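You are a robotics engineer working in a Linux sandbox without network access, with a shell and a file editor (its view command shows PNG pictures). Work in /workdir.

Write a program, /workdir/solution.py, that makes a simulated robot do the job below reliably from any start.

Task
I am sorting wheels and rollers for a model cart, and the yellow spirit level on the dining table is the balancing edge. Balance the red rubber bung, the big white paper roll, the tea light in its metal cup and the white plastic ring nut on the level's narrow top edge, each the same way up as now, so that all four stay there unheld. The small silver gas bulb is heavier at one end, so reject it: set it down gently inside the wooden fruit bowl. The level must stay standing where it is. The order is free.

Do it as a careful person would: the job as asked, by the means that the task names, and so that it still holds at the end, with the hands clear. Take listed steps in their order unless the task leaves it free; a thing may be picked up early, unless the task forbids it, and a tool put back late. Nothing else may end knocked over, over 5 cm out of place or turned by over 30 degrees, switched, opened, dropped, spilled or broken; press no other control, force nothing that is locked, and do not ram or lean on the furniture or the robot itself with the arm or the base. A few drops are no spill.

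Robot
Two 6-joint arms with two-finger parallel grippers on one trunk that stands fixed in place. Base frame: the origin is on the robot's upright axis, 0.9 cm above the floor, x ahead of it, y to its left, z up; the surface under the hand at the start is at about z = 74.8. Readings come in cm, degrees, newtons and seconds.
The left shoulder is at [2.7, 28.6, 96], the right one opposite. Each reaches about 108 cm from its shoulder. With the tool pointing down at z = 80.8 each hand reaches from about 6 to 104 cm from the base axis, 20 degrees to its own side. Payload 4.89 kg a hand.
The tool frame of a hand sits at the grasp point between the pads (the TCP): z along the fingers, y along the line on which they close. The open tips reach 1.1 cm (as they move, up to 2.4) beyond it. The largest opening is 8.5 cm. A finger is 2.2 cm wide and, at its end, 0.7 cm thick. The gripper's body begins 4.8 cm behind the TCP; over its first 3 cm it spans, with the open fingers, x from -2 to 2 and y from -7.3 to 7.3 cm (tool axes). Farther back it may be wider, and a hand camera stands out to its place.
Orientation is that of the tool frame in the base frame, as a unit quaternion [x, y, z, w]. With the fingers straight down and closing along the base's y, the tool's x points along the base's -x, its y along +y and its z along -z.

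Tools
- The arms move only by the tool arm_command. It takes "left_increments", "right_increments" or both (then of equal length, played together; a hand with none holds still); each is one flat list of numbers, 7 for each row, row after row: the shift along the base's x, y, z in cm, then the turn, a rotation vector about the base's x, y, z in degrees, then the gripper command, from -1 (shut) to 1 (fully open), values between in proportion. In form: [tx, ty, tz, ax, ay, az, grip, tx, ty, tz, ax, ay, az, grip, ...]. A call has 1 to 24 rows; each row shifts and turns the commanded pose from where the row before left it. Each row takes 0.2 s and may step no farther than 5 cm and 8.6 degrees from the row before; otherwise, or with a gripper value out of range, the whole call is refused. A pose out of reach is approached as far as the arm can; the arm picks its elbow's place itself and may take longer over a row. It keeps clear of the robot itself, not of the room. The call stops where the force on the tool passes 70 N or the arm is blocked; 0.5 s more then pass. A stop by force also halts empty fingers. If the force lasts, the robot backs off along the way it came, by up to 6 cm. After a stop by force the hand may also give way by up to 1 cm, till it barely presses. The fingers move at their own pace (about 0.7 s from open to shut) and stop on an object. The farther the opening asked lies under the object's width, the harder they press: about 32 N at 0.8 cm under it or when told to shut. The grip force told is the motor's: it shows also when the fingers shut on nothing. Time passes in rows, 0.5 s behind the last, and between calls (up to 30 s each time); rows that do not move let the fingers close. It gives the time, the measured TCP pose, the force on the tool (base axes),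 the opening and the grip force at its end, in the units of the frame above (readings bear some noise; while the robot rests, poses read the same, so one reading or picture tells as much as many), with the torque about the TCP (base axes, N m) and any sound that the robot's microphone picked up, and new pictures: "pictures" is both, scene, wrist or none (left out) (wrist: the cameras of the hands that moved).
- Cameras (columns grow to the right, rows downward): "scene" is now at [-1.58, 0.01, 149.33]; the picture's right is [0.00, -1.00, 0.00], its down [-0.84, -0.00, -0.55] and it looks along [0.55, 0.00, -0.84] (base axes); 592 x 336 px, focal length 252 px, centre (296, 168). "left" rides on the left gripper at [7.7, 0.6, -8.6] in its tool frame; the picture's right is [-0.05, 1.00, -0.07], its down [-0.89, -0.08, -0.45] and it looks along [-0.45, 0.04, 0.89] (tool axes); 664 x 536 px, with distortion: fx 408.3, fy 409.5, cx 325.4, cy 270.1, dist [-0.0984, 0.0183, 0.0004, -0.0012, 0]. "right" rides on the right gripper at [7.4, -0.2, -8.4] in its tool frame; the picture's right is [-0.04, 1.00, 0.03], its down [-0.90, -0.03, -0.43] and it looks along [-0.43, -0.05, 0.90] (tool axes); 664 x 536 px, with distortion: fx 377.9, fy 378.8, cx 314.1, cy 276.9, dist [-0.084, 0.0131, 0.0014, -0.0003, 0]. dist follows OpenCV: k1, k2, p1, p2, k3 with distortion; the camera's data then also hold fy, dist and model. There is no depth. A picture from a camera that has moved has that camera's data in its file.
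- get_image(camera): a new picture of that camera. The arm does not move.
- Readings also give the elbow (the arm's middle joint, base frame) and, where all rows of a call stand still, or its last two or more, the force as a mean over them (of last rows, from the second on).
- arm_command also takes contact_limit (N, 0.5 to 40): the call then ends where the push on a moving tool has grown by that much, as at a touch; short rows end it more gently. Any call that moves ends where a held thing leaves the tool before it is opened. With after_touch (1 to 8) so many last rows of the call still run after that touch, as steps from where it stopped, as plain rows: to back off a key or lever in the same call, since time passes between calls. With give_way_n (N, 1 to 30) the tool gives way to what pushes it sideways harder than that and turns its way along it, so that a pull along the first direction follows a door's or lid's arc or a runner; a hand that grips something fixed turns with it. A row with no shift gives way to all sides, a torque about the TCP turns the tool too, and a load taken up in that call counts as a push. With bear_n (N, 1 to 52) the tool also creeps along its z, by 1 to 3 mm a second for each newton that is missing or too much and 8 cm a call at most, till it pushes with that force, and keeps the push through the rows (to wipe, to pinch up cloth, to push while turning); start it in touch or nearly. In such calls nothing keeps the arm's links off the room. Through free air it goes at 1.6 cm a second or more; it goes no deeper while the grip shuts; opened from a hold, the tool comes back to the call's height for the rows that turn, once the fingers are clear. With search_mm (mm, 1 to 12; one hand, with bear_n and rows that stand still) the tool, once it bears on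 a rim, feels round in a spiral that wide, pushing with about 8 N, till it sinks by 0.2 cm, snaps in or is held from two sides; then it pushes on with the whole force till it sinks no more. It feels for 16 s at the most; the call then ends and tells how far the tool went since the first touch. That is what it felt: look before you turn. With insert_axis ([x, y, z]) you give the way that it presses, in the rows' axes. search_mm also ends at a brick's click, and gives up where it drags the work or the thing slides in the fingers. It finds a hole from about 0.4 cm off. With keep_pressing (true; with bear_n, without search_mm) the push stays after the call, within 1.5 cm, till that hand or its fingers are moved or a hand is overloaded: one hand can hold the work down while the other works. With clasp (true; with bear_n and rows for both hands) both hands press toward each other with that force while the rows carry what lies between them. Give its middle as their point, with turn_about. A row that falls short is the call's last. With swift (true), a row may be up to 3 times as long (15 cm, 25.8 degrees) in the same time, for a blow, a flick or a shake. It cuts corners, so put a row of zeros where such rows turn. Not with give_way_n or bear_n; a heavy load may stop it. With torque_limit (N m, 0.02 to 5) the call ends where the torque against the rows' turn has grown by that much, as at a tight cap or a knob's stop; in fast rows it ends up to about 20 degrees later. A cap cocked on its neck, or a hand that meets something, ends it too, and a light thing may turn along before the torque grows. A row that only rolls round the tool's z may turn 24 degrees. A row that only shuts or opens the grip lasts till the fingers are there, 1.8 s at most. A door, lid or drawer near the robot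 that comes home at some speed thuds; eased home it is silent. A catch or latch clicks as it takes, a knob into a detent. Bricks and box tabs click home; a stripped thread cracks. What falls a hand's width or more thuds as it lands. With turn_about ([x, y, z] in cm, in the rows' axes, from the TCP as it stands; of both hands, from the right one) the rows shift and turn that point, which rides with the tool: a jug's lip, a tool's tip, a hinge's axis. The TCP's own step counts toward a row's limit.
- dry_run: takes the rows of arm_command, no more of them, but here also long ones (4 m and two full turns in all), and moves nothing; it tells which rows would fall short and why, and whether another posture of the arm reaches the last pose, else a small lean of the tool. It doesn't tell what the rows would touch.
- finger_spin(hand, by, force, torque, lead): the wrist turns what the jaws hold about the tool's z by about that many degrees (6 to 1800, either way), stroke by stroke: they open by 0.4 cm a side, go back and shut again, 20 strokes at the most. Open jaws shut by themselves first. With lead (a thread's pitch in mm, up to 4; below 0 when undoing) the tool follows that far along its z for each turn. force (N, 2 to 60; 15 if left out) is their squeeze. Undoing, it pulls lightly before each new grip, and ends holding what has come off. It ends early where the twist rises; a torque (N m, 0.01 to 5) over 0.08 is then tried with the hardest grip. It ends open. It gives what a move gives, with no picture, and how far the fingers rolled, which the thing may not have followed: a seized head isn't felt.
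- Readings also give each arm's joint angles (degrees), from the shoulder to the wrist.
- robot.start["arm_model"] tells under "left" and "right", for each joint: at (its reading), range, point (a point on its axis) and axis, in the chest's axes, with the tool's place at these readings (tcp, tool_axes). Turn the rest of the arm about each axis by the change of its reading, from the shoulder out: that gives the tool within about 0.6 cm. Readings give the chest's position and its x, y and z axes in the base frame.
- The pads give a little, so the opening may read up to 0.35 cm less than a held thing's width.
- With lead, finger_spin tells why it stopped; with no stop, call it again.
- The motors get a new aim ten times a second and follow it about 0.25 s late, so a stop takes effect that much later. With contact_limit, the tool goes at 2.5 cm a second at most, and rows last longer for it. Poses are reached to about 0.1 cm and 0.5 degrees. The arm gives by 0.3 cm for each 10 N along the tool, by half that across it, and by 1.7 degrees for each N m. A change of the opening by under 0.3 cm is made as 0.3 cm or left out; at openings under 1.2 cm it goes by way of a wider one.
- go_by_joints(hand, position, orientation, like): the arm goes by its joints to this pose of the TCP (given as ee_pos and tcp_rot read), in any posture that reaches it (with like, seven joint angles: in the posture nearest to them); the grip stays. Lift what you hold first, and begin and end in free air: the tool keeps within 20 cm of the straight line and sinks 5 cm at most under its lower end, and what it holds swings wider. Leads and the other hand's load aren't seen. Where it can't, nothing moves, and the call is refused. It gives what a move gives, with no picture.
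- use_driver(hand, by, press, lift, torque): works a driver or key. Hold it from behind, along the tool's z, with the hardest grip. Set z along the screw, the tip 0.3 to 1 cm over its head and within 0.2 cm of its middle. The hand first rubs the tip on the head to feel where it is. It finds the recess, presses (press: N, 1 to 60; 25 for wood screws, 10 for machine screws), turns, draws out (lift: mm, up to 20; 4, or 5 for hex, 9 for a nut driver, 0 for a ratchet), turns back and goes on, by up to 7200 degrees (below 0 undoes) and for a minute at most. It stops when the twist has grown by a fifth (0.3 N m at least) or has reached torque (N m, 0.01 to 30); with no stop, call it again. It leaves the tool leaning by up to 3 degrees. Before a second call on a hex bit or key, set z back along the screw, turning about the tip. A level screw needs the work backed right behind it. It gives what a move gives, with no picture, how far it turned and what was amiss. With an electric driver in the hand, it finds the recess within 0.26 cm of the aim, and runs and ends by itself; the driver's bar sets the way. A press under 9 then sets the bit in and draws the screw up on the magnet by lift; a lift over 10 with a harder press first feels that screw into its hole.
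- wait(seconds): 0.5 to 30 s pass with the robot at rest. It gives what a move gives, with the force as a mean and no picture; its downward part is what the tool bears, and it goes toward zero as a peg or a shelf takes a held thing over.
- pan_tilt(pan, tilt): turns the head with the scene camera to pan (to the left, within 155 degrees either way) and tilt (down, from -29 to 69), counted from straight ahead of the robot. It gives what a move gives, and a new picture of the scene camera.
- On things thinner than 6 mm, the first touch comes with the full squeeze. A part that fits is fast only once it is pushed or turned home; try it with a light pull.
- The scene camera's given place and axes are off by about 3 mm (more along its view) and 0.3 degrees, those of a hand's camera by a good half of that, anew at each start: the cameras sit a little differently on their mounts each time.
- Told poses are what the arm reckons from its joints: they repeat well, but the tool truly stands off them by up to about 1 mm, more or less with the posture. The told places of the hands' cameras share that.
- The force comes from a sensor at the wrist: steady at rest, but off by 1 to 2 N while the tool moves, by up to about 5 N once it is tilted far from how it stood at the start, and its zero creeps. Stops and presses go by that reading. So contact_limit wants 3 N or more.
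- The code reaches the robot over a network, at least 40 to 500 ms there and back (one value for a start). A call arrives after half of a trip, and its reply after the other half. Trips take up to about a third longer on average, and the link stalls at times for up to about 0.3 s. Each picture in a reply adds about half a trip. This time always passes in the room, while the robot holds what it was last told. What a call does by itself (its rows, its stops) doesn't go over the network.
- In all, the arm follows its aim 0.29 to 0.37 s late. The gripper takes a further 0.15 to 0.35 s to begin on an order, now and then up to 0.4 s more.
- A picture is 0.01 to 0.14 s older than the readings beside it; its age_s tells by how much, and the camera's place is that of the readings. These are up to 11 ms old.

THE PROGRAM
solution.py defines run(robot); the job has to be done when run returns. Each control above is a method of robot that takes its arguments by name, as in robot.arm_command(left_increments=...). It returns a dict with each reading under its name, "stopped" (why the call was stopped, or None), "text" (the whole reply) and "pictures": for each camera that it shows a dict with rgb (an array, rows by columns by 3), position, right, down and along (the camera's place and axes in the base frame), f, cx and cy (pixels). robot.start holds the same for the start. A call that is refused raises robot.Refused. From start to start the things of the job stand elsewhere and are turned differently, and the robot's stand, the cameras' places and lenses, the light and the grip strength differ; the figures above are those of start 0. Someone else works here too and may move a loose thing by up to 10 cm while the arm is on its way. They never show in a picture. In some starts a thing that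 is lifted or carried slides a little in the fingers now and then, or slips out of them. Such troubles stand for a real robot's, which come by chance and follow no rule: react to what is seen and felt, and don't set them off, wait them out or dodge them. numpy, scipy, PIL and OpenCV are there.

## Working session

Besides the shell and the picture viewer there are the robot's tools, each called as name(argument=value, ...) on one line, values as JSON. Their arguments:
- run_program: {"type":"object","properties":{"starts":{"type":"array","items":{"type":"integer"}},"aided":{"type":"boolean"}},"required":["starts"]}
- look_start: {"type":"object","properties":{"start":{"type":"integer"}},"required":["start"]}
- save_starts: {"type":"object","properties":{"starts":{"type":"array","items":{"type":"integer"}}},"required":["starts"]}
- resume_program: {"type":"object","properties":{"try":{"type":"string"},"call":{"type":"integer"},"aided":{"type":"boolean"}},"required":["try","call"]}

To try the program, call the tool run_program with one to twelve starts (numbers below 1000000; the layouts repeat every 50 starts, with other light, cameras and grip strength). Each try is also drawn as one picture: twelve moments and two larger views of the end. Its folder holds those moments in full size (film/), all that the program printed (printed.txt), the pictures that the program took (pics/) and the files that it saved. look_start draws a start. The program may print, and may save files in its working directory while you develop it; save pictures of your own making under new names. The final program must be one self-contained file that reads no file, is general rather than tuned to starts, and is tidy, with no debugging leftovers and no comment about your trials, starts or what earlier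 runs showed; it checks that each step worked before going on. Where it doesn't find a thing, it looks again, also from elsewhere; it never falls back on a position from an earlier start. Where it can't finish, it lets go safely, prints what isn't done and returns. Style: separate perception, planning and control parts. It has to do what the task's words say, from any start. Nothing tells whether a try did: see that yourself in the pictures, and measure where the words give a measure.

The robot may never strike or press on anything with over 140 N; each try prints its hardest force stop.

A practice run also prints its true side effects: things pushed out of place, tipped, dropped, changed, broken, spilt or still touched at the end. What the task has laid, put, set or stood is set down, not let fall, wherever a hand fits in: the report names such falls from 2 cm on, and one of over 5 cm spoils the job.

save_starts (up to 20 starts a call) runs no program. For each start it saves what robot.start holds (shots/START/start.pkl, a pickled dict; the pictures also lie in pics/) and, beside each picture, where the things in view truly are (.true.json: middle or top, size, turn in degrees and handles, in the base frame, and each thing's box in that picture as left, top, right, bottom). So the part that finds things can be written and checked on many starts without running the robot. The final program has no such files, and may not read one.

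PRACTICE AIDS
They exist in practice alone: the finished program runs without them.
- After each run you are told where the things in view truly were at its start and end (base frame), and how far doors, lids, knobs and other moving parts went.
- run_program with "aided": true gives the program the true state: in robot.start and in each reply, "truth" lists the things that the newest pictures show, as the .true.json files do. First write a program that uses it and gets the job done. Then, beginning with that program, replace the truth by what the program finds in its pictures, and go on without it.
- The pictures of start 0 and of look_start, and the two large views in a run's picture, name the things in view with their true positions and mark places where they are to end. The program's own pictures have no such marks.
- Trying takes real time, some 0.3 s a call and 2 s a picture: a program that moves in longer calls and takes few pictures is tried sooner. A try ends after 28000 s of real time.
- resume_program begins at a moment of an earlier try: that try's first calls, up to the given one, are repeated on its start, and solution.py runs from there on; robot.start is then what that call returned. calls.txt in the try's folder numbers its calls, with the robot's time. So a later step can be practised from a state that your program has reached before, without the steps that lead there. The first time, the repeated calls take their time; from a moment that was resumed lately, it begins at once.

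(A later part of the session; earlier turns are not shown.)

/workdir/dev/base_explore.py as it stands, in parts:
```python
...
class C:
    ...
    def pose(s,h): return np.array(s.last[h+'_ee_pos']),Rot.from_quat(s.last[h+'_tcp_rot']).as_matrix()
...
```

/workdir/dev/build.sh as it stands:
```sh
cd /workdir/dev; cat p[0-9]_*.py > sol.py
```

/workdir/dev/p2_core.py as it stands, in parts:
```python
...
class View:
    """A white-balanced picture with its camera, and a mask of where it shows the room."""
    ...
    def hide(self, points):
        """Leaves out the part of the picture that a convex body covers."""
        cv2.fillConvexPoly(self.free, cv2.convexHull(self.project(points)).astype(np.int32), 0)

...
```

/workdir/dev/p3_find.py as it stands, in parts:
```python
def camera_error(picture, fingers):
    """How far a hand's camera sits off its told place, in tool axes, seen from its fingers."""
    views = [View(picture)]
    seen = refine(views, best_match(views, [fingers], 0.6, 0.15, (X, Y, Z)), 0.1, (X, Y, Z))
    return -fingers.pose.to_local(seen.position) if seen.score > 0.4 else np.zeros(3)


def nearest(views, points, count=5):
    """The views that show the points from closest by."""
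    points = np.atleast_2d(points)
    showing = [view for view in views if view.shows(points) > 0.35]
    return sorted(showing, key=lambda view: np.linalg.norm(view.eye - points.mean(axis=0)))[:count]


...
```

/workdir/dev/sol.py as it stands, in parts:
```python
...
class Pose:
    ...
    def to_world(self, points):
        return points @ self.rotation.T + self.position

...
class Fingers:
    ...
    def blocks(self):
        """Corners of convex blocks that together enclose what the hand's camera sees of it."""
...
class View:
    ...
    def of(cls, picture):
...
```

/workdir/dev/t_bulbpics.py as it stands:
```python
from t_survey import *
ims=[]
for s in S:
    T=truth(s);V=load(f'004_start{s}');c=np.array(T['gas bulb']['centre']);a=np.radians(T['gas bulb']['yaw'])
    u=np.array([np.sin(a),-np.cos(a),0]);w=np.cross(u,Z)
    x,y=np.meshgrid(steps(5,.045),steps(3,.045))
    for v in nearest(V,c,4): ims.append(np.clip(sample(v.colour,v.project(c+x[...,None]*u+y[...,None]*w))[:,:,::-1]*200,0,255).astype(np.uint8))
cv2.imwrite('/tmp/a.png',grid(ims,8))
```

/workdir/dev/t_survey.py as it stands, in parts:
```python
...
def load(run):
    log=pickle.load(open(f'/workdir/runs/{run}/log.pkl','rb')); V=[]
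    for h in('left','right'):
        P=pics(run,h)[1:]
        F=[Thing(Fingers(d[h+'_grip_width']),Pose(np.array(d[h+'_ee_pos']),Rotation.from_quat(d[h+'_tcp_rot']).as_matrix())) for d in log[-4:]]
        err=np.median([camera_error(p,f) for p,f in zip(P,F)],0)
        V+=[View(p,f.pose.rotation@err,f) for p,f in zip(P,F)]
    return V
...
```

View /tmp/a.png

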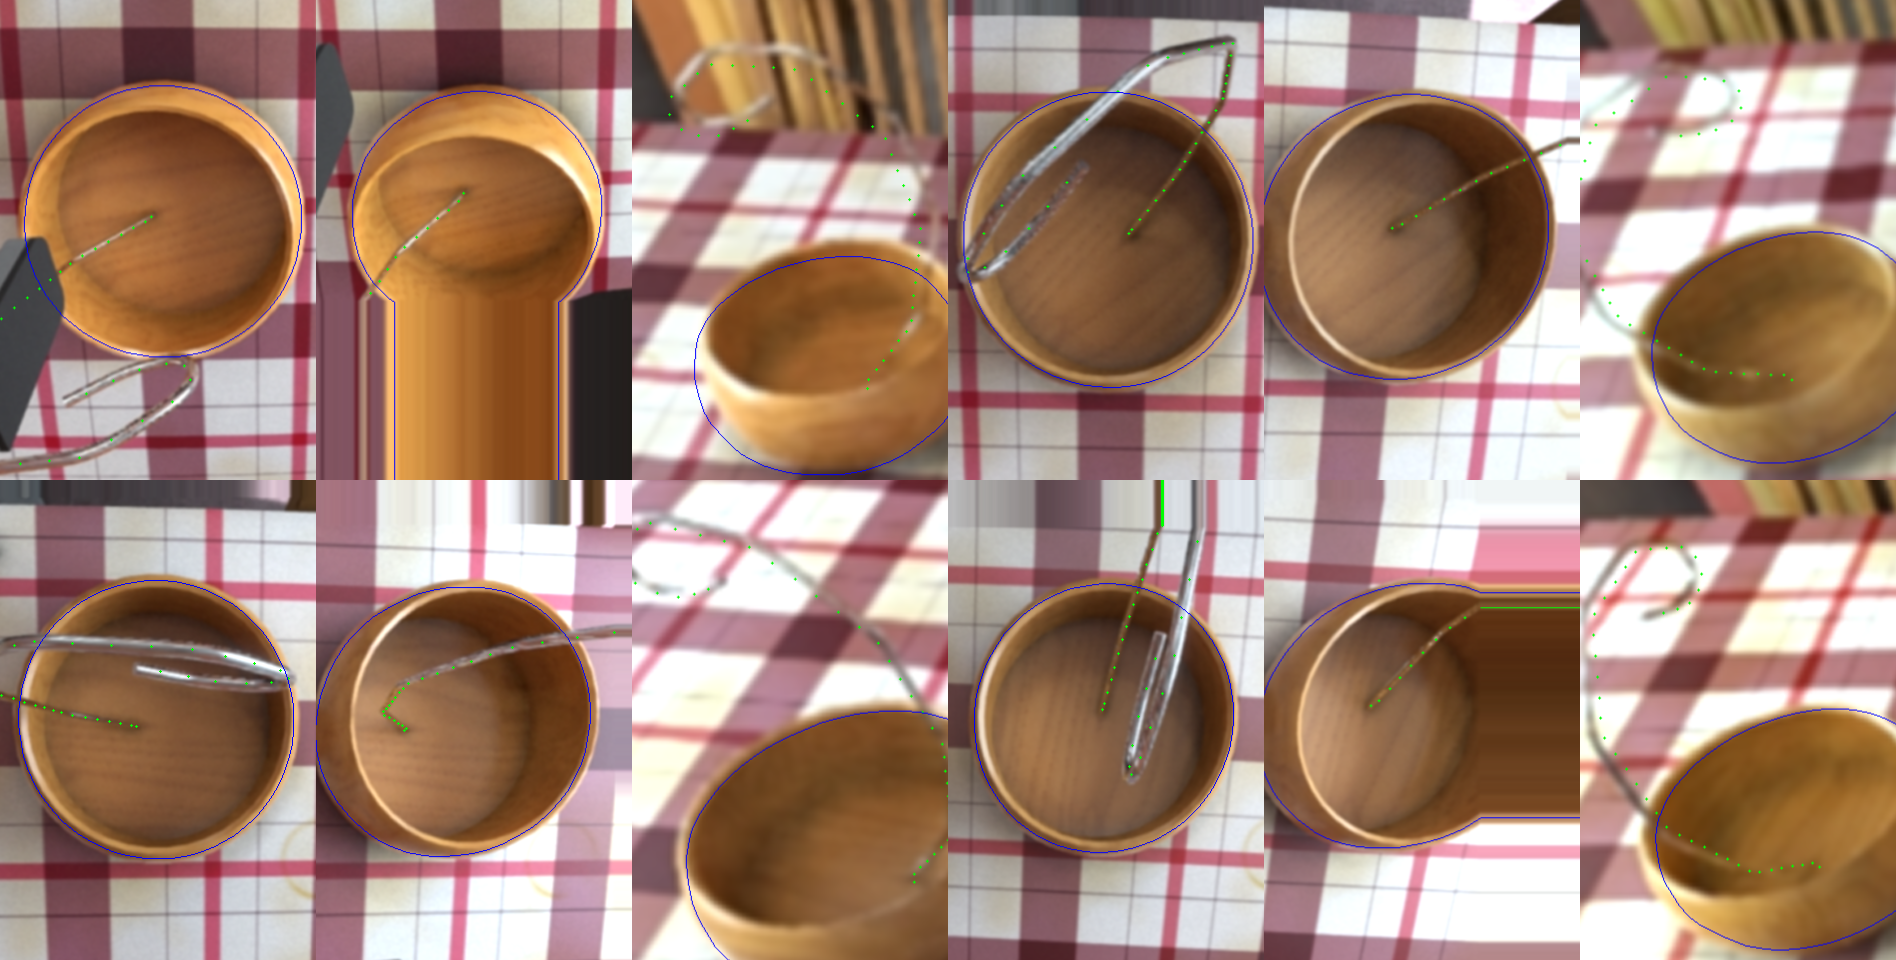

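```bash
cd /workdir/dev; rm /tmp/a.png; python3 - <<'E'
s=open('p3_find.py').read()
s=s.replace("views = [View(picture)]","views = [View.of(picture)]")
s=s.replace('''def nearest(views''','''def hand_view(picture, fingers, error):
    """A hand camera's view with its place corrected and its own fingers left out."""
    view = View.of({**picture, "position": picture["position"] + fingers.pose.rotation @ error})
    for block in fingers.shape.blocks():
        view.hide(fingers.pose.to_world(block))
    return view


def nearest(views''')
open('p3_find.py','w').write(s)
s=open('t_survey.py').read()
s=s.replace("View(p,f.pose.rotation@err,f)","hand_view(p,f,err)")
open('t_survey.py','w').write(s)
E
sh build.sh; OMP_NUM_THREADS=1 python3 t_id.py > /tmp/o.txt; grep -E 'n=|^  bulb' /tmp/o.txt; grep -E '^  (bung|roll|ight| nut)' /tmp/o.txt | awk '{print $1,$2,$7,$9}' | sort | tr '\n' ';'; python3 t_bulbpics.py
```

```text
0 n=20 [(5, 1.4), (7, 2.1), (3, 2.2), (1, 0.2), (0, 0.3)]
  bulb 0.39 s0.92 [0.73 0.73 0.73] e0.83 a-4 | 0.23 s0.92 [0.35 0.33 0.32]ight11 | 0.22 s0.96 [0.72 0.80 0.35]evel1
2 n=20 [(7, 1.7), (12, 2.1), (2, 2.6), (0, 0.9), (3, 1.3)]
  bulb 0.30 s0.92 [0.83 0.88 0.93] e0.11 a-1 | 0.31 s0.94 [0.48 0.54 0.66]tick12 | 0.25 s0.92 [0.30 0.27 0.27]comb14
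3 n=20 [(1, 1.8), (3, 2.8), (9, 1.8), (0, 0.2), (4, 0.5)]
  bulb 0.29 s1.06 [0.58 0.59 0.59] e0.72 a-175 | 0.22 s0.92 [0.89 0.88 0.86]roll3 | 0.22 s0.92 [0.44 0.31 0.31]comb7
5 n=20 [(4, 1.2), (1, 2.0), (8, 1.8), (9, 0.9), (0, 0.9)]
  bulb 0.36 s0.97 [0.58 0.53 0.51] e1.07 a1 | 0.26 s0.95 [0.80 0.86 0.36]evel1 | 0.24 s0.92 [0.43 0.26 0.23]bung22
8 n=20 [(5, 1.1), (2, 3.2), (12, 1.9), (1, 0.3), (0, 1.0)]
  bulb 0.31 s0.94 [0.36 0.29 0.29] e1.13 a-175 | 0.30 s0.92 [0.42 0.26 0.28]comb6 | 0.24 s0.94 [0.66 0.49 0.34]bowl13
9 n=20 [(7, 1.2), (2, 2.6), (5, 2.0), (1, 0.5), (0, 0.9)]
  bulb 0.32 s0.92 [0.69 0.71 0.75] e0.33 a-0 | 0.32 s0.92 [0.27 0.25 0.25]balm8 | 0.31 s0.92 [0.54 0.60 0.72]balm16
11 n=20 [(6, 1.7), (2, 2.7), (12, 1.7), (1, 0.3), (0, 0.7)]
  bulb 0.47 s0.92 [0.53 0.49 0.48] e0.50 a-1 | 0.29 s0.92 [0.49 0.50 0.51]balm9 | 0.23 s1.06 [0.30 0.16 0.14]bowl37
12 n=20 [(8, 1.1), (9, 3.0), (7, 2.0), (0, 0.9), (1, 0.9)]
  bulb 0.33 s0.95 [0.63 0.60 0.59] e0.68 a3 | 0.25 s0.96 [0.30 0.20 0.20]evel24 | 0.25 s0.95 [0.35 0.31 0.29]bung22
16 n=20 [(8, 1.2), (2, 2.8), (3, 1.7), (1, 0.7), (0, 0.8)]
  bulb 0.25 s0.94 [0.75 0.74 0.76] e0.95 a-179 | 0.25 s0.92 [0.62 0.55 0.54]roll3 | 0.24 s1.02 [0.61 0.62 0.29]evel1
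17 n=20 [(5, 1.4), (9, 2.4), (3, 2.1), (1, 0.8), (0, 1.1)]
  bulb 0.29 s0.99 [0.57 0.52 0.48] e1.27 a2 | 0.34 s0.96 [0.53 0.59 0.75]tick10 | 0.23 s1.01 [0.79 0.59 0.31]bowl14
18 n=20 [(3, 1.8), (7, 3.0), (16, 2.0), (1, 1.5), (0, 0.9)]
  bulb 0.35 s0.92 [0.69 0.70 0.72] e0.56 a5 | 0.29 s0.94 [0.69 0.75 0.38]evel1 | 0.27 s0.92 [0.35 0.29 0.29]tick1
19 n=20 [(3, 1.4), (14, 2.9), (7, 2.5), (1, 0.8), (0, 1.8)]
  bulb 0.31 s0.97 [0.58 0.55 0.55] e0.50 a-177 | 0.24 s0.92 [0.63 0.60 0.48]bowl14 | 0.24 s0.94 [0.48 0.44 0.41]roll35
bung 0.31 e0.13 0.39;bung 0.32 e0.27 0.31;bung 0.32 e0.86 0.40;bung 0.34 e0.84 0.39;bung 0.37 e0.11 0.43;bung 0.37 e0.14 0.39;bung 0.38 e0.12 0.32;bung 0.38 e0.57 0.39;bung 0.40 e0.23 0.37;bung 0.42 e0.25 0.34;bung 0.43 e0.51 0.35;bung 0.46 e0.16 0.34;ight 0.30 e0.89 0.42;ight 0.34 e0.33 0.41;ight 0.39 e0.06 0.52;ight 0.39 e0.23 0.39;ight 0.40 e0.33 0.40;ight 0.40 e0.41 0.41;ight 0.41 e0.22 0.54;ight 0.42 e0.12 0.46;ight 0.48 e0.26 0.35;ight 0.49 e0.08 0.38;ight 0.51 e0.14 0.34;ight 0.53 e0.16 0.37;nut 0.29 e0.34 0.38;nut 0.32 e0.71 0.33;nut 0.33 e0.20 0.38;nut 0.38 e0.19 0.32;nut 0.38 e0.22 0.32;nut 0.38 e0.30 0.40;nut 0.39 e0.27 0.42;nut 0.41 e0.92 0.40;nut 0.42 e0.12 0.35;nut 0.42 e0.60 0.34;nut 0.43 e0.51 0.30;nut 0.50 e0.46 0.36;roll 0.31 e0.34 0.18;roll 0.32 e0.32 0.13;roll 0.32 e0.44 0.15;roll 0.34 e0.11 0.16;roll 0.38 e0.41 0.13;roll 0.41 e0.06 0.15;roll 0.41 e0.11 0.14;roll 0.41 e0.16 0.14;roll 0.41 e0.44 0.16;roll 0.43 e0.24 0.15;roll 0.45 e0.03 0.14;roll 0.47 e0.16 0.14;
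```

View /tmp/a.png

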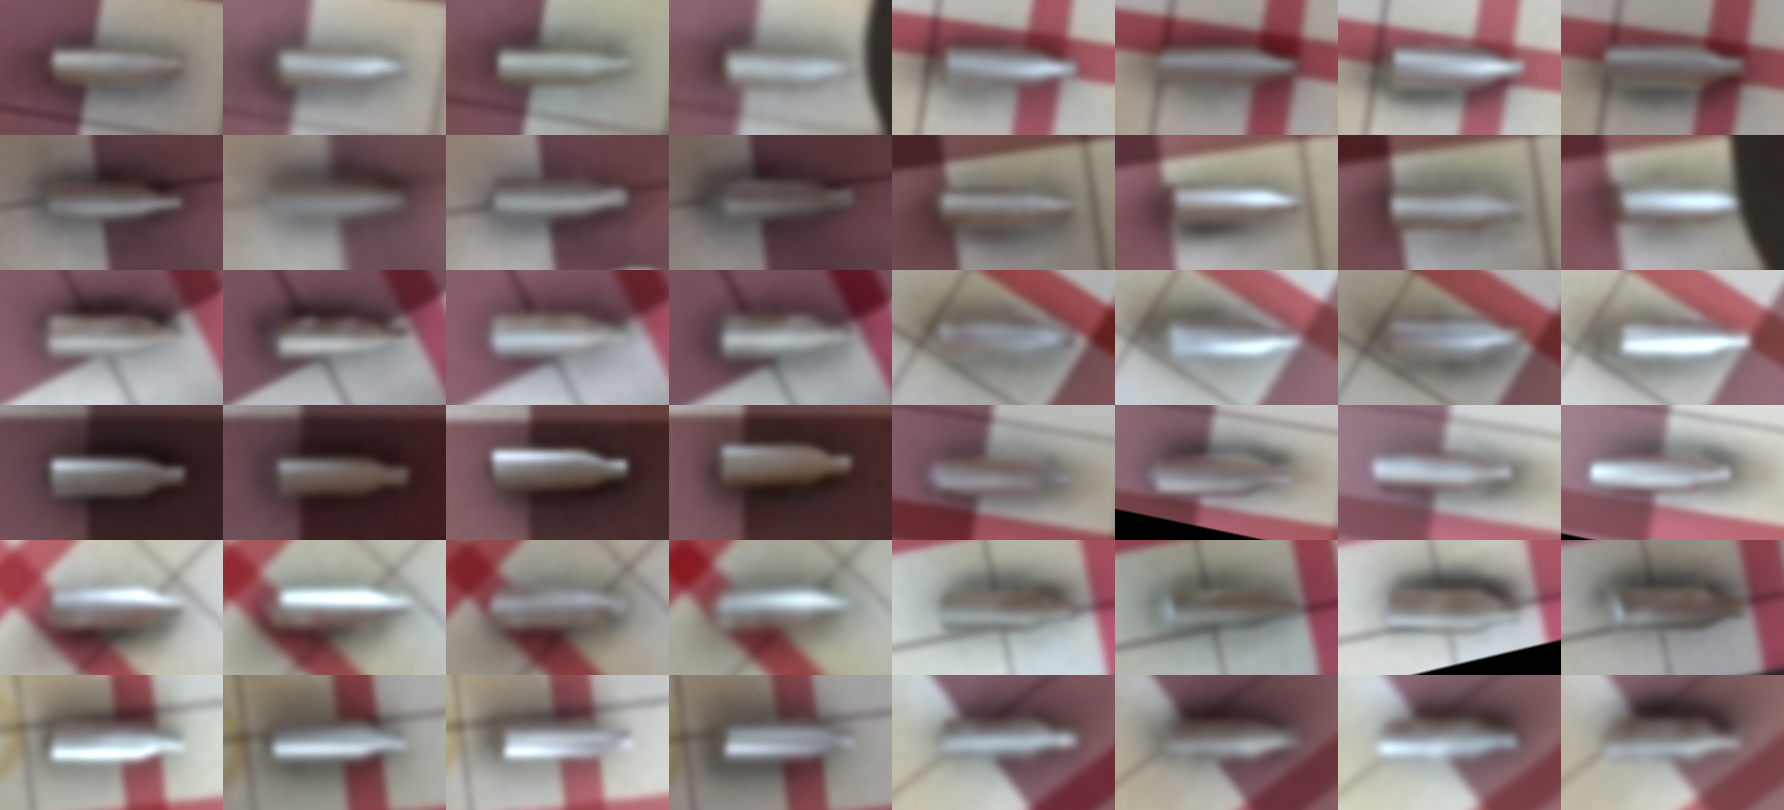

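```bash
cd /workdir; ls; ls dev; wc -l dev/*.py; cat dev/build.sh; cat dev/p0_head.py dev/p1_models.py
```

```text
dev
dump.py
pics
runs
shots
solution.py
start0
base_explore.py
build.sh
chair.py
common.py
fg.py
geo.py
lay.py
mont.py
p0_head.py
p1_models.py
p2_core.py
p3_find.py
sol.py
t_bowl.py
t_bulbpics.py
t_height.py
t_id.py
t_pad.py
t_pad2.py
t_survey.py
   24 dev/base_explore.py
    7 dev/chair.py
   40 dev/common.py
   25 dev/fg.py
   14 dev/geo.py
   20 dev/lay.py
    4 dev/mont.py
   99 dev/p0_head.py
  189 dev/p1_models.py
  162 dev/p2_core.py
  172 dev/p3_find.py
  622 dev/sol.py
   31 dev/t_bowl.py
    8 dev/t_bulbpics.py
   20 dev/t_height.py
   20 dev/t_id.py
   15 dev/t_pad.py
   31 dev/t_pad2.py
   30 dev/t_survey.py
 1533 total
cd /workdir/dev; cat p[0-9]_*.py > sol.py
"""Balance four round things on a spirit level and lay a gas bulb into a fruit bowl.

Models      shapes of the things, in their own frames
Perception  fits the shapes' outlines to the edges in the pictures
Planning    arm kinematics, clearances, grasps, places and paths
Control     motions, and the job's steps with their checks

Lengths are in cm and angles in degrees; poses are in the base frame.
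"""
from dataclasses import dataclass, replace
from functools import cached_property
from itertools import product

import cv2
import numpy as np
from scipy import ndimage
from scipy.spatial import cKDTree
from scipy.spatial.transform import Rotation

X, Y, Z = np.eye(3)


# ======================================================================================
# Geometry
# ======================================================================================

def unit(vectors):
    return vectors / (np.linalg.norm(vectors, axis=-1, keepdims=True) + 1e-9)


def turn(axis, degrees):
    return Rotation.from_rotvec(np.asarray(axis) * degrees, degrees=True).as_matrix()


def heading(vector):
    return float(np.degrees(np.arctan2(vector[1], vector[0])))


def flat_distance(a, b):
    return np.linalg.norm((np.asarray(a) - b)[..., :2], axis=-1)


def steps(span, step):
    """Evenly spaced values from -span to span, zero among them."""
    count = int(round(span / step))
    return np.arange(-count, count + 1) * step


def polyline(corners, spacing):
    """Evenly spread points on a chain of straight pieces, and the directions there."""
    points, directions = [], []
    corners = np.asarray(corners, float)
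    for a, b in zip(corners, corners[1:]):
        count = max(1, int(round(np.linalg.norm(b - a) / spacing)))
        points.append(a + np.outer((np.arange(count) + 0.5) / count, b - a))
        directions.append(np.tile(unit(b - a), (count, 1)))
    return np.vstack(points), np.vstack(directions)


def circle(radius, height, spacing):
    """Points on a circle about the z axis, and the directions there."""
    angles = np.linspace(0, 2 * np.pi, int(2 * np.pi * radius / spacing) + 1, endpoint=False)
    outward = np.outer(np.cos(angles), X) + np.outer(np.sin(angles), Y)
    return radius * outward + height * Z, np.cross(Z, outward)


def joined(curves):
    return tuple(np.vstack(part) for part in zip(*curves))


@dataclass(frozen=True, eq=False)
class Pose:
    position: np.ndarray
    rotation: np.ndarray

    def to_world(self, points):
        return points @ self.rotation.T + self.position

    def to_local(self, points):
        return (points - self.position) @ self.rotation

    def shifted(self, shift):
        return Pose(self.position + shift, self.rotation)

    def turned(self, rotation):
        return Pose(self.position, rotation @ self.rotation)

    def inverse(self):
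        return Pose(-self.position @ self.rotation, self.rotation.T)

    def __matmul__(self, other):
        return Pose(self.to_world(other.position), self.rotation @ other.rotation)

    def way_to(self, other):
        """The shift and the rotation vector that lead to the other pose."""
        rotation = Rotation.from_matrix(other.rotation @ self.rotation.T)
        return other.position - self.position, rotation.as_rotvec(degrees=True)


# ======================================================================================
# Models
# ======================================================================================

@dataclass(frozen=True, eq=False)
class Turned:
    """A body that is round about its z axis."""
    name: str
    profile: tuple              # (z, radius) from one end to the other
    colour: str
    core: float = 0.0           # radius of the hole or core that shows on the end faces
    spacing: float = 0.15

    @property
    def radius(self):
        return max(radius for _, radius in self.profile)

    @property
    def length(self):
        return self.profile[-1][0] - self.profile[0][0]

    def outline(self, eye):
        """The edges that show from the eye, as points and directions."""
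        toward = unit(eye * (1, 1, 0) + 1e-6 * X)
        aside, distance = np.cross(Z, toward), eye @ toward + 1e-6
        curves, horizons = [], []
        for (z0, r0), (z1, r1) in zip(self.profile, self.profile[1:]):
            cosine = (r0 + (r1 - r0) / (z1 - z0) * (eye[2] - z0)) / distance
            horizons.append(cosine)
            angles = [-np.arccos(cosine), np.arccos(cosine)] if abs(cosine) < 1 else []
            if self.colour == "silver" and r0 == r1 == self.radius:
                angles += [-0.65, -0.2, 0.2, 0.65]      # reflections streak along polished metal
            for angle in angles:
                out = np.cos(angle) * toward + np.sin(angle) * aside
                curves.append(polyline([r0 * out + z0 * Z, r1 * out + z1 * Z], self.spacing))
        for end, facing in ((0, -1), (-1, 1)):
            z, radius = self.profile[end]
            points, directions = circle(radius, z, self.spacing)
            face_shows = facing * (eye[2] - z) > 0.2 * distance
            shown = face_shows | (points @ toward > radius * horizons[end])
            curves.append((points[shown], directions[shown]))
            if face_shows and self.core:
                curves.append(circle(self.core, z, self.spacing))
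        return joined(curves)

    def patch(self, eye):
        """Points at which the body shows its own colour to the eye."""
        if abs(unit(eye)[2]) > 0.6 and self.length < 2 * self.radius:
            z, radius = self.profile[-1 if eye[2] > 0 else 0]
            return circle((radius + self.core) / 2, z, 0.3)[0]
        ends = [0.7 * z * Z + radius * unit(eye * (1, 1, 0))
                for z, radius in (self.profile[0], self.profile[-1])]
        return polyline(ends, 0.15)[0]

    @cached_property
    def surface(self):
        (z0, _), (z1, _) = self.profile[0], self.profile[-1]
        section = polyline([(z0, 0), *self.profile, (z1, 0)], 0.4)[0]
        return np.vstack([circle(r, z, 0.4)[0] for z, r in [*section, *self.profile]])


class Level:
    """The spirit level: x along it, the origin in the middle of its foot."""
    name = "spirit level"
    half_length, half_width, height = 22.5, 1.1, 5.2
    cap, notch = 21.7, 2.4      # where the end caps begin, and where the vial's notch ends

    def outline(self, eye):
        w, h = self.half_width, self.height
        lines = [[(end * x, -w, h), (end * x, w, h)]
                 for end in (-1, 1) for x in (self.notch, self.cap)]
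        for side, end in product((-1, 1), repeat=2):
            z = 0 if side * eye[1] > w else h
            lines.append([(end * self.notch, side * w, z), (end * self.cap, side * w, z)])
        return joined([polyline(line, 0.12 if i < 4 else 0.4) for i, line in enumerate(lines)])

    @cached_property
    def surface(self):
        w, h = self.half_width, self.height
        section = polyline([(0, -w, 0), (0, -w, h), (0, w, h), (0, w, 0)], 0.4)[0]
        return np.vstack([section + x * X for x in steps(self.half_length, 0.45)])


class Bowl:
    """The fruit bowl, the origin in the middle of its foot."""
    name = "fruit bowl"
    floor, radius = 1.2, 13.6
    rims = ((10.35, 12.06), (10.05, 11.48))
    wall = ((0, 10.8), (2.5, 13.0), (5.2, 13.6), (7.8, 13.2), *rims,
            (5.2, 12.2), (2.8, 11.0), (1.2, 8.8))

    def outline(self, eye):
        return joined([circle(radius, z, 0.6) for z, radius in self.rims])

    @cached_property
    def surface(self):
        section = polyline(self.wall, 0.6)[0]
        return np.vstack([circle(r, z, 0.6)[0] for z, r in [*section, *self.wall]])


class Hook:
    """The bowl's wire banana hook, in the bowl's frame; it bows out along x."""
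    name = "banana hook"
    thickness = 0.4
    curve = ((2.3, 1.2), (2.6, 2.5), (4.0, 4.0), (8.4, 8.8), (11.6, 19.5), (10.4, 29.0),
             (5.0, 35.3), (-1.5, 36.4), (-5.3, 34.0), (-5.9, 32.5), (-5.0, 30.8), (-2.5, 30.6),
             (1.0, 32.1))

    @cached_property
    def wire(self):
        return polyline([(x, 0, z) for x, z in self.curve], 0.5)

    def outline(self, eye):
        points, directions = self.wire
        aside = unit(np.cross(directions, eye - points)) * self.thickness / 2
        return joined([(points + aside, directions), (points - aside, directions)])

    @property
    def surface(self):
        return self.wire[0]


@dataclass(frozen=True)
class Fingers:
    """The gripper's fingers at some opening, in the tool's frame."""
    opening: float

    @property
    def tip(self):
        """How far the tips reach beyond the TCP; they swing on links as they shut."""
        return float(np.sqrt(5.7 ** 2 - (self.opening / 2 - 0.6) ** 2) - 3.27)

    def outline(self, eye):
        lines = []
        tip, heel = self.tip, self.tip - 3.75
        for side in (-1, 1):
            inner, outer = side * self.opening / 2, side * (self.opening / 2 + 0.68)
            lines += [[(1.1, inner, tip - 0.45), (1.1, inner, heel), (1.1, outer, heel),
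                       (1.1, outer, tip - 0.45)],
                      [(-1.05, inner, tip - 0.45), (-1.05, inner, heel), (1.1, inner, heel)],
                      [(-0.7, inner, tip - 0.04), (0.7, inner, tip - 0.04)],
                      [(1.0, inner, tip - 0.2), (1.0, outer, tip - 0.2)]]
        return joined([polyline(line, 0.1) for line in lines])

    def blocks(self):
        """Corners of convex blocks that together enclose what the hand's camera sees of it."""
        half, tip = self.opening / 2, self.tip
        pad = list(product((-1.2, 1.2), (half - 0.05, half + 0.9), (tip + 0.1, tip - 4)))
        back = list(product((-1.0, 1.0), (half, half + 1.9), (tip - 0.7, tip - 4)))
        links = [*product((-2.0, 2.0), (half + 0.1, half + 3.5), (tip - 3.6,)),
                 *product((-2.0, 2.0), (0.5, 7.5), (-8.0,))]
        palm = list(product((-2.0, 2.0), (-2.0, 2.0), (-6.0, -8.0)))
        return [np.array(block) * (1, side, 1)
                for block in (pad, back, links, palm) for side in (-1, 1)]


BUNG = Turned("rubber bung", ((-1.4, 1.78), (1.4, 1.48)), "red")
ROLL = Turned("paper roll", ((-2.25, 3.0), (2.25, 3.0)), "white", core=1.23, spacing=0.2)
TEA_LIGHT = Turned("tea light", ((-0.75, 1.86), (0.75, 1.82)), "white")
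NUT = Turned("ring nut", ((-0.6, 1.88), (0.6, 1.88)), "white", core=1.17)
BULB = Turned("gas bulb", ((-3.1, 0.95), (1.2, 0.95), (2.4, 0.45), (3.2, 0.45)), "silver")
WHEELS = (ROLL, NUT, TEA_LIGHT, BUNG)
LEVEL, BOWL, HOOK = Level(), Bowl(), Hook()


@dataclass(frozen=True, eq=False)
class Thing:
    """A shape at a pose, and how well the pictures bear that out."""
    shape: object
    pose: Pose
    scale: float = 1.0
    score: float = 0.0

    @property
    def position(self):
        return self.pose.position

    @property
    def axis(self):
        return self.pose.rotation[:, 2]

    def outline(self, eye):
        points, directions = self.shape.outline(self.pose.to_local(eye) / self.scale)
        return self.pose.to_world(points * self.scale), directions @ self.pose.rotation.T

    def surface(self):
        return self.pose.to_world(self.shape.surface * self.scale)
```

```bash
cd /workdir; cat dev/p2_core.py dev/p3_find.py
```

```text
# ======================================================================================
# Perception
# ======================================================================================

class View:
    """A white-balanced picture with its camera, and a mask of where it shows the room."""

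    def __init__(self, camera, colour, free):
        self.eye = np.array(camera["position"], float)
        self.axes = np.array([camera[key] for key in ("right", "down", "along")], float)
        self.focal = float(camera["f"]), float(camera.get("fy", camera["f"]))
        self.centre = float(camera["cx"]) - 0.5, float(camera["cy"]) - 0.5
        self.distortion = [float(k) for k in camera.get("dist", [0] * 5)]
        self.colour, self.free = colour, free
        self._edges = {}

    @classmethod
    def of(cls, picture):
        rgb = cv2.GaussianBlur(np.asarray(picture["rgb"], np.float32), (0, 0), 1.0)
        darkest = rgb.min(axis=2)
        low, high = np.percentile(darkest, (80, 97))
        white = rgb[(darkest >= low) & (darkest <= high)].mean(axis=0)
        free = np.zeros(darkest.shape, np.float32)
        free[3:-3, 3:-3] = 1
        return cls(picture, rgb / (white + 1e-3), free)

    def project(self, points):
        local = ((points - self.eye) @ self.axes.T).astype(np.float32)
        depth = np.maximum(local[..., 2], 0.5)
        x, y = local[..., 0] / depth, local[..., 1] / depth
        k1, k2, p1, p2, k3 = self.distortion
        r2 = np.minimum(x * x + y * y, 2.5)
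        gain = 1 + r2 * (k1 + r2 * (k2 + r2 * k3)) + 2 * (p1 * y + p2 * x)
        return np.stack([(x * gain + p2 * r2) * self.focal[0] + self.centre[0],
                         (y * gain + p1 * r2) * self.focal[1] + self.centre[1]], axis=-1)

    def hide(self, points):
        """Leaves out the part of the picture that a convex body covers."""
        cv2.fillConvexPoly(self.free, cv2.convexHull(self.project(points)).astype(np.int32), 0)

    def resolution(self, point):
        """Pixels for each cm at a point."""
        return self.focal[0] / max((point - self.eye) @ self.axes[2], 1.0)

    def shows(self, points):
        """The share of the points that lie in the free part of the picture."""
        return float(sample(self.free, self.project(np.atleast_2d(points))).mean())

    @cached_property
    def log_colour(self):
        return np.log(self.colour + 0.07)

    @cached_property
    def gradients(self):
        return gradients(self.log_colour)

    def edges(self, blur):
        """The picture's edge field, spread out by about so many pixels."""
        grade = max(0, int(round(2 * np.log2(max(blur, 0.1) / 0.5))))
        if grade not in self._edges:
            self._edges[grade] = (cv2.GaussianBlur(self.edges(0), (0, 0), 0.5 * 2 ** (grade / 2))
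                                  if grade else edge_field(*self.gradients))
        return self._edges[grade]


class ClothView(View):
    """A view turned to look straight down, with the edges of the cloth's stripes taken out."""

    def __init__(self, view, table):
        axes = (turn(Z, table.weave) * (1, -1, -1)).T
        depth, focal, size = view.eye[2] - table.height, 360.0, 800
        aim = axes @ view.axes[2]
        cx, cy = size / 2 - focal * aim[:2] / max(aim[2], 0.7)
        camera = dict(zip(("right", "down", "along"), axes), position=view.eye,
                      f=focal, cx=cx, cy=cy)
        x, y = np.meshgrid(np.arange(size) + 0.5 - cx, np.arange(size) + 0.5 - cy)
        pixels = view.project(view.eye + np.dstack([x, y, focal + 0 * x]) @ axes * (depth / focal))
        free = cv2.erode(sample(view.free, pixels), np.ones((3, 3), np.uint8))
        super().__init__(camera, sample(view.colour, pixels), free)
        self.stripe_length = int(min(16 * focal / depth, size / 2))

    @cached_property
    def gradients(self):
        remainders = []
        for axis, gradient in enumerate(gradients(self.log_colour)):
            strength = np.moveaxis(np.linalg.norm(gradient, axis=2), axis, -1)
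            stripe = ndimage.median_filter(strength.ravel(), self.stripe_length)
            kept = np.maximum(1 - 1.5 * stripe.reshape(strength.shape) / (strength + 1e-6), 0)
            remainders.append(gradient * np.moveaxis(kept, -1, axis)[..., None])
        return remainders


def sample(image, pixels):
    """The image's values at the pixels, zero outside of it."""
    rows = pixels.reshape(-1, *pixels.shape[-2:]).astype(np.float32)
    values = cv2.remap(image, rows, None, cv2.INTER_LINEAR)
    return values.reshape(pixels.shape[:-1] + image.shape[2:])


def gradients(image):
    return cv2.Scharr(image, -1, 1, 0) / 32, cv2.Scharr(image, -1, 0, 1) / 32


def edge_field(gx, gy):
    """Edges as vectors of length 0 to 1 at twice the angle of their normals."""
    field = np.dstack([(gx * gx - gy * gy).sum(axis=2), (2 * gx * gy).sum(axis=2)])
    crest = cv2.dilate(np.hypot(field[..., 0], field[..., 1]), np.ones((3, 3), np.uint8))
    return field / (crest + 0.03 ** 2)[..., None]


def edge_support(view, thing, shifts, slack):
    """How much of the thing's outline lies on edges, for each shift of the thing."""
    points, directions = thing.outline(view.eye)
    along = view.project(points + 0.05 * directions) - view.project(points)
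    weights = np.linalg.norm(along, axis=1) / np.linalg.norm(along, axis=1).sum()
    dx, dy = unit(along).T
    pixels = view.project(points + shifts[:, None])
    field = sample(view.edges(slack * view.resolution(points.mean(axis=0))), pixels)
    agreement = field[..., 0] * (dy * dy - dx * dx) - field[..., 1] * (2 * dx * dy)
    free = sample(view.free, pixels)
    return (np.maximum(agreement, 0.3 * agreement) * free) @ weights / np.maximum(free @ weights, 0.6)


def fuse(scores):
    """The mean over the better views, as a thing may be hidden in some."""
    return np.sort(scores, axis=0)[-3:].mean(axis=0)


def support(views, thing, shifts=np.zeros((1, 3)), slack=0.0):
    return fuse([edge_support(view, thing, shifts, slack) for view in views])


def best_match(views, guesses, span, step, axes=(X, Y)):
    """The best of the guesses, each shifted over a grid along the axes."""
    shifts = np.array(list(product(steps(span, step), repeat=len(axes)))) @ np.array(axes)
    scores = np.array([support(views, guess, shifts, step / 2) for guess in guesses])
    i, j = np.unravel_index(scores.argmax(), scores.shape)
    return replace(guesses[i], pose=guesses[i].pose.shifted(shifts[j]), score=float(scores[i, j]))


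def turned_copies(thing, angles, axis=Z):
    return [replace(thing, pose=thing.pose.turned(turn(axis, angle))) for angle in angles]


def refine(views, thing, step, axes=(X, Y), turn_axis=None, resize=False):
    """Fits a thing in ever finer steps: its place, and its turn and size if asked."""
    while step > 0.02:
        thing = best_match(views, [thing], 2 * step, step, axes)
        guesses = []
        if turn_axis is not None or resize:
            change = steps(2 * step, step) / np.abs(thing.shape.surface).max()
        if turn_axis is not None:
            guesses += turned_copies(thing, np.degrees(change), turn_axis)
        if resize:
            guesses += [replace(thing, scale=float(scale))
                        for scale in np.unique(np.clip(thing.scale + change / 2, 0.92, 1.08))]
        if guesses:
            thing = best_match(views, guesses, step, step, axes)
        step /= 2
    return replace(thing, score=float(support(views, thing)[0]))


def camera_error(picture, fingers):
    """How far a hand's camera sits off its told place, in tool axes, seen from its fingers."""
    views = [View.of(picture)]
    seen = refine(views, best_match(views, [fingers], 0.6, 0.15, (X, Y, Z)), 0.1, (X, Y, Z))
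    return -fingers.pose.to_local(seen.position) if seen.score > 0.4 else np.zeros(3)


def hand_view(picture, fingers, error):
    """A hand camera's view with its place corrected and its own fingers left out."""
    view = View.of({**picture, "position": picture["position"] + fingers.pose.rotation @ error})
    for block in fingers.shape.blocks():
        view.hide(fingers.pose.to_world(block))
    return view


def nearest(views, points, count=5):
    """The views that show the points from closest by."""
    points = np.atleast_2d(points)
    showing = [view for view in views if view.shows(points) > 0.35]
    return sorted(showing, key=lambda view: np.linalg.norm(view.eye - points.mean(axis=0)))[:count]


def plane_grid(height, cell, angle=0.0):
    """A level grid of points over all that the arms can reach in front of the robot."""
    x, y = np.meshgrid(steps(44, cell), steps(78, cell), indexing="ij")
    return Pose(np.array([60, 0, height]), turn(Z, angle)).to_world(np.dstack([x, y, 0 * x]))


def laid_flat(views, images, grid):
    """Each view's image on a grid, and where each view is free there."""
    pixels = [view.project(grid) for view in views]
    return (np.array([sample(image, at) for image, at in zip(images, pixels)]),
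            np.array([sample(view.free, at) for view, at in zip(views, pixels)]))


@dataclass(frozen=True, eq=False)
class Table:
    height: float
    border: np.ndarray
    weave: float                # heading of the cloth's stripes

    def inset(self, point):
        """How far inside the table's border a point lies."""
        return cv2.pointPolygonTest(self.border, (float(point[0]), float(point[1])), True)


def find_table(views):
    """The table lies at the height at which the views agree on the cloth's pattern."""
    patterns = []
    for view in views:
        green = view.log_colour[..., 1]
        lit = cv2.erode(view.free * (view.colour[..., 0] > 0.35), np.ones((11, 11), np.uint8))
        patterns.append(np.clip(green - cv2.GaussianBlur(green, (0, 0), 3), -0.05, 0.05) * lit)

    def agreement(height):
        flat = laid_flat(views, patterns, plane_grid(height, 0.6, 25))[0]
        return (flat.sum(axis=0) ** 2 - (flat ** 2).sum(axis=0)).sum()

    height = 75.0
    for span, step in ((5.0, 0.5), (0.4, 0.05)):
        height = max(height + steps(span, step), key=agreement)

    grid = plane_grid(height, 0.25)
    flat, _ = laid_flat(views, patterns, grid)
    gx, gy = gradients(cv2.GaussianBlur(flat.sum(axis=0), (0, 0), 1.0))
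    weave = np.degrees(np.angle(((gy + 1j * gx) ** 4).sum())) / 4

    grid = plane_grid(height, 0.25, weave)
    flat, free = laid_flat(views, [view.colour[..., 0] for view in views], grid)
    seen = free.max(axis=0) > 0.99
    cloth = seen & (np.where(free > 0.99, flat, 1).min(axis=0) > 0.3)
    rows, columns = (longest_run(cloth.sum(axis) > 0.5 * seen.sum(axis)) for axis in (1, 0))
    corners = grid[np.ix_(rows, columns)].reshape(-1, 3)
    return Table(float(height), cv2.convexHull(corners[:, :2].astype(np.float32)), float(weave))


def longest_run(flags):
    """First and last index of the longest run of true flags; short gaps don't count."""
    runs, _ = ndimage.label(ndimage.binary_closing(flags, iterations=16) | flags)
    longest = np.bincount(runs[runs > 0], minlength=1).argmax()
    return np.flatnonzero(runs == longest)[[0, -1]]


def warm_map(views, grid):
    """The share of the views that see yellow or wood at each point of a grid."""
    warm = [np.float32(view.log_colour[..., 1] - view.log_colour[..., 2] > 0.3) for view in views]
    flat, free = laid_flat(views, warm, grid)
    return (flat * free).sum(axis=0) / np.maximum(free.sum(axis=0), min(2, len(views)))


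def best_spot(image, grid, inside, around):
    """Where a map is highest within one mask and lowest within another."""
    kernel = np.float32(inside / inside.sum() - around / around.sum())
    response = cv2.filter2D(image, -1, kernel, borderType=cv2.BORDER_CONSTANT)
    return response.max(), grid[np.unravel_index(response.argmax(), response.shape)]


def find_level(views, table):
    grid = plane_grid(table.height + LEVEL.height / 2, 0.5)
    warm = warm_map(views, grid)
    x, y = np.meshgrid(steps(28, 0.5), steps(28, 0.5), indexing="ij")
    spots = []
    for angle in range(0, 180, 3):
        along, across, _ = np.abs(np.dstack([x, y, 0 * x]) @ turn(Z, angle)).transpose(2, 0, 1)
        bar = (along < LEVEL.cap) & (across < LEVEL.half_width)
        flanks = (along < 27) & (across < 5.5) & ((across > 3) | (along > LEVEL.half_length))
        spots.append((*best_spot(warm, grid, bar, flanks), angle))
    contrast, spot, angle = max(spots, key=lambda entry: entry[0])
    level = Thing(LEVEL, Pose(spot - LEVEL.height / 2 * Z, turn(Z, angle)))
    views = nearest(views, level.surface())
    if contrast < 0.35 or not views:
        return None
    level = best_match(views, turned_copies(level, steps(3, 0.75)), 2.0, 0.25)
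    level = refine(views, level, 0.15, turn_axis=Z, resize=True)
    return level if level.score > 0.45 else None


def find_bowl(views, table):
    grid = plane_grid(table.height + 7, 0.5)
    radius = np.hypot(*np.meshgrid(steps(18, 0.5), steps(18, 0.5)))
    contrast, spot = best_spot(warm_map(views, grid), grid, (radius > 8) & (radius < 13),
                               (radius > 14) & (radius < 18))
    bowl = Thing(BOWL, Pose(spot - 7 * Z, np.eye(3)))
    views = nearest(views, bowl.surface())
    if contrast < 0.35 or not views:
        return None
    bowl = best_match(views, [replace(bowl, scale=s) for s in 1 + steps(0.06, 0.02)], 3.0, 0.3)
    bowl = refine(views, bowl, 0.15, resize=True)
    return bowl if bowl.score > 0.25 else None


def find_hook(views, bowl):
    """The hook is fixed in the bowl, so only its heading is open."""
    guesses = turned_copies(replace(bowl, shape=HOOK), np.arange(0, 360, 2.0))
    scores = [np.mean([edge_support(view, guess, np.zeros((1, 3)), 0.15) for view in views])
              for guess in guesses]
    return replace(guesses[int(np.argmax(scores))], score=float(max(scores)))


def busy_spots(views, table):
    """Places on the table with edges that the cloth's stripes don't explain, the busiest first."""
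    grid = plane_grid(table.height + 1, 0.2)
    edges = [np.linalg.norm(view.edges(0), axis=2) * view.free for view in views]
    busy = fuse([cv2.GaussianBlur(flat, (0, 0), 6.5) for flat in laid_flat(views, edges, grid)[0]])
    peaks = (busy == ndimage.maximum_filter(busy, 15)) & (busy > 0.03)
    spots = grid[peaks][np.argsort(-busy[peaks])]
    return [spot for spot in spots if table.inset(spot) > 0]


def resting(shape, spot, lying):
    """The shape as it may rest on a spot: on its foot, or on its side at any heading."""
    if not lying:
        return [Thing(shape, Pose(spot + shape.length / 2 * Z, np.eye(3)))]
    on_side = Thing(shape, Pose(spot + shape.radius * Z, turn(Y, 90)))
    return turned_copies(on_side, range(0, 360, 15))


def colour_of(views, thing):
    colours = []
    for view in views:
        patch = thing.pose.to_world(thing.shape.patch(thing.pose.to_local(view.eye)))
        colours.append(np.median(sample(view.colour, view.project(patch)), axis=0))
    return np.median(colours, axis=0)


def fit_thing(views, guesses, span):
    """The best fit of a small thing within the span around some guesses."""
    thing = best_match(views, guesses, span, 0.3)
    lying = abs(thing.axis[2]) < 0.5
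    return refine(views, thing, 0.16, turn_axis=Z if lying else None, resize=True)
```

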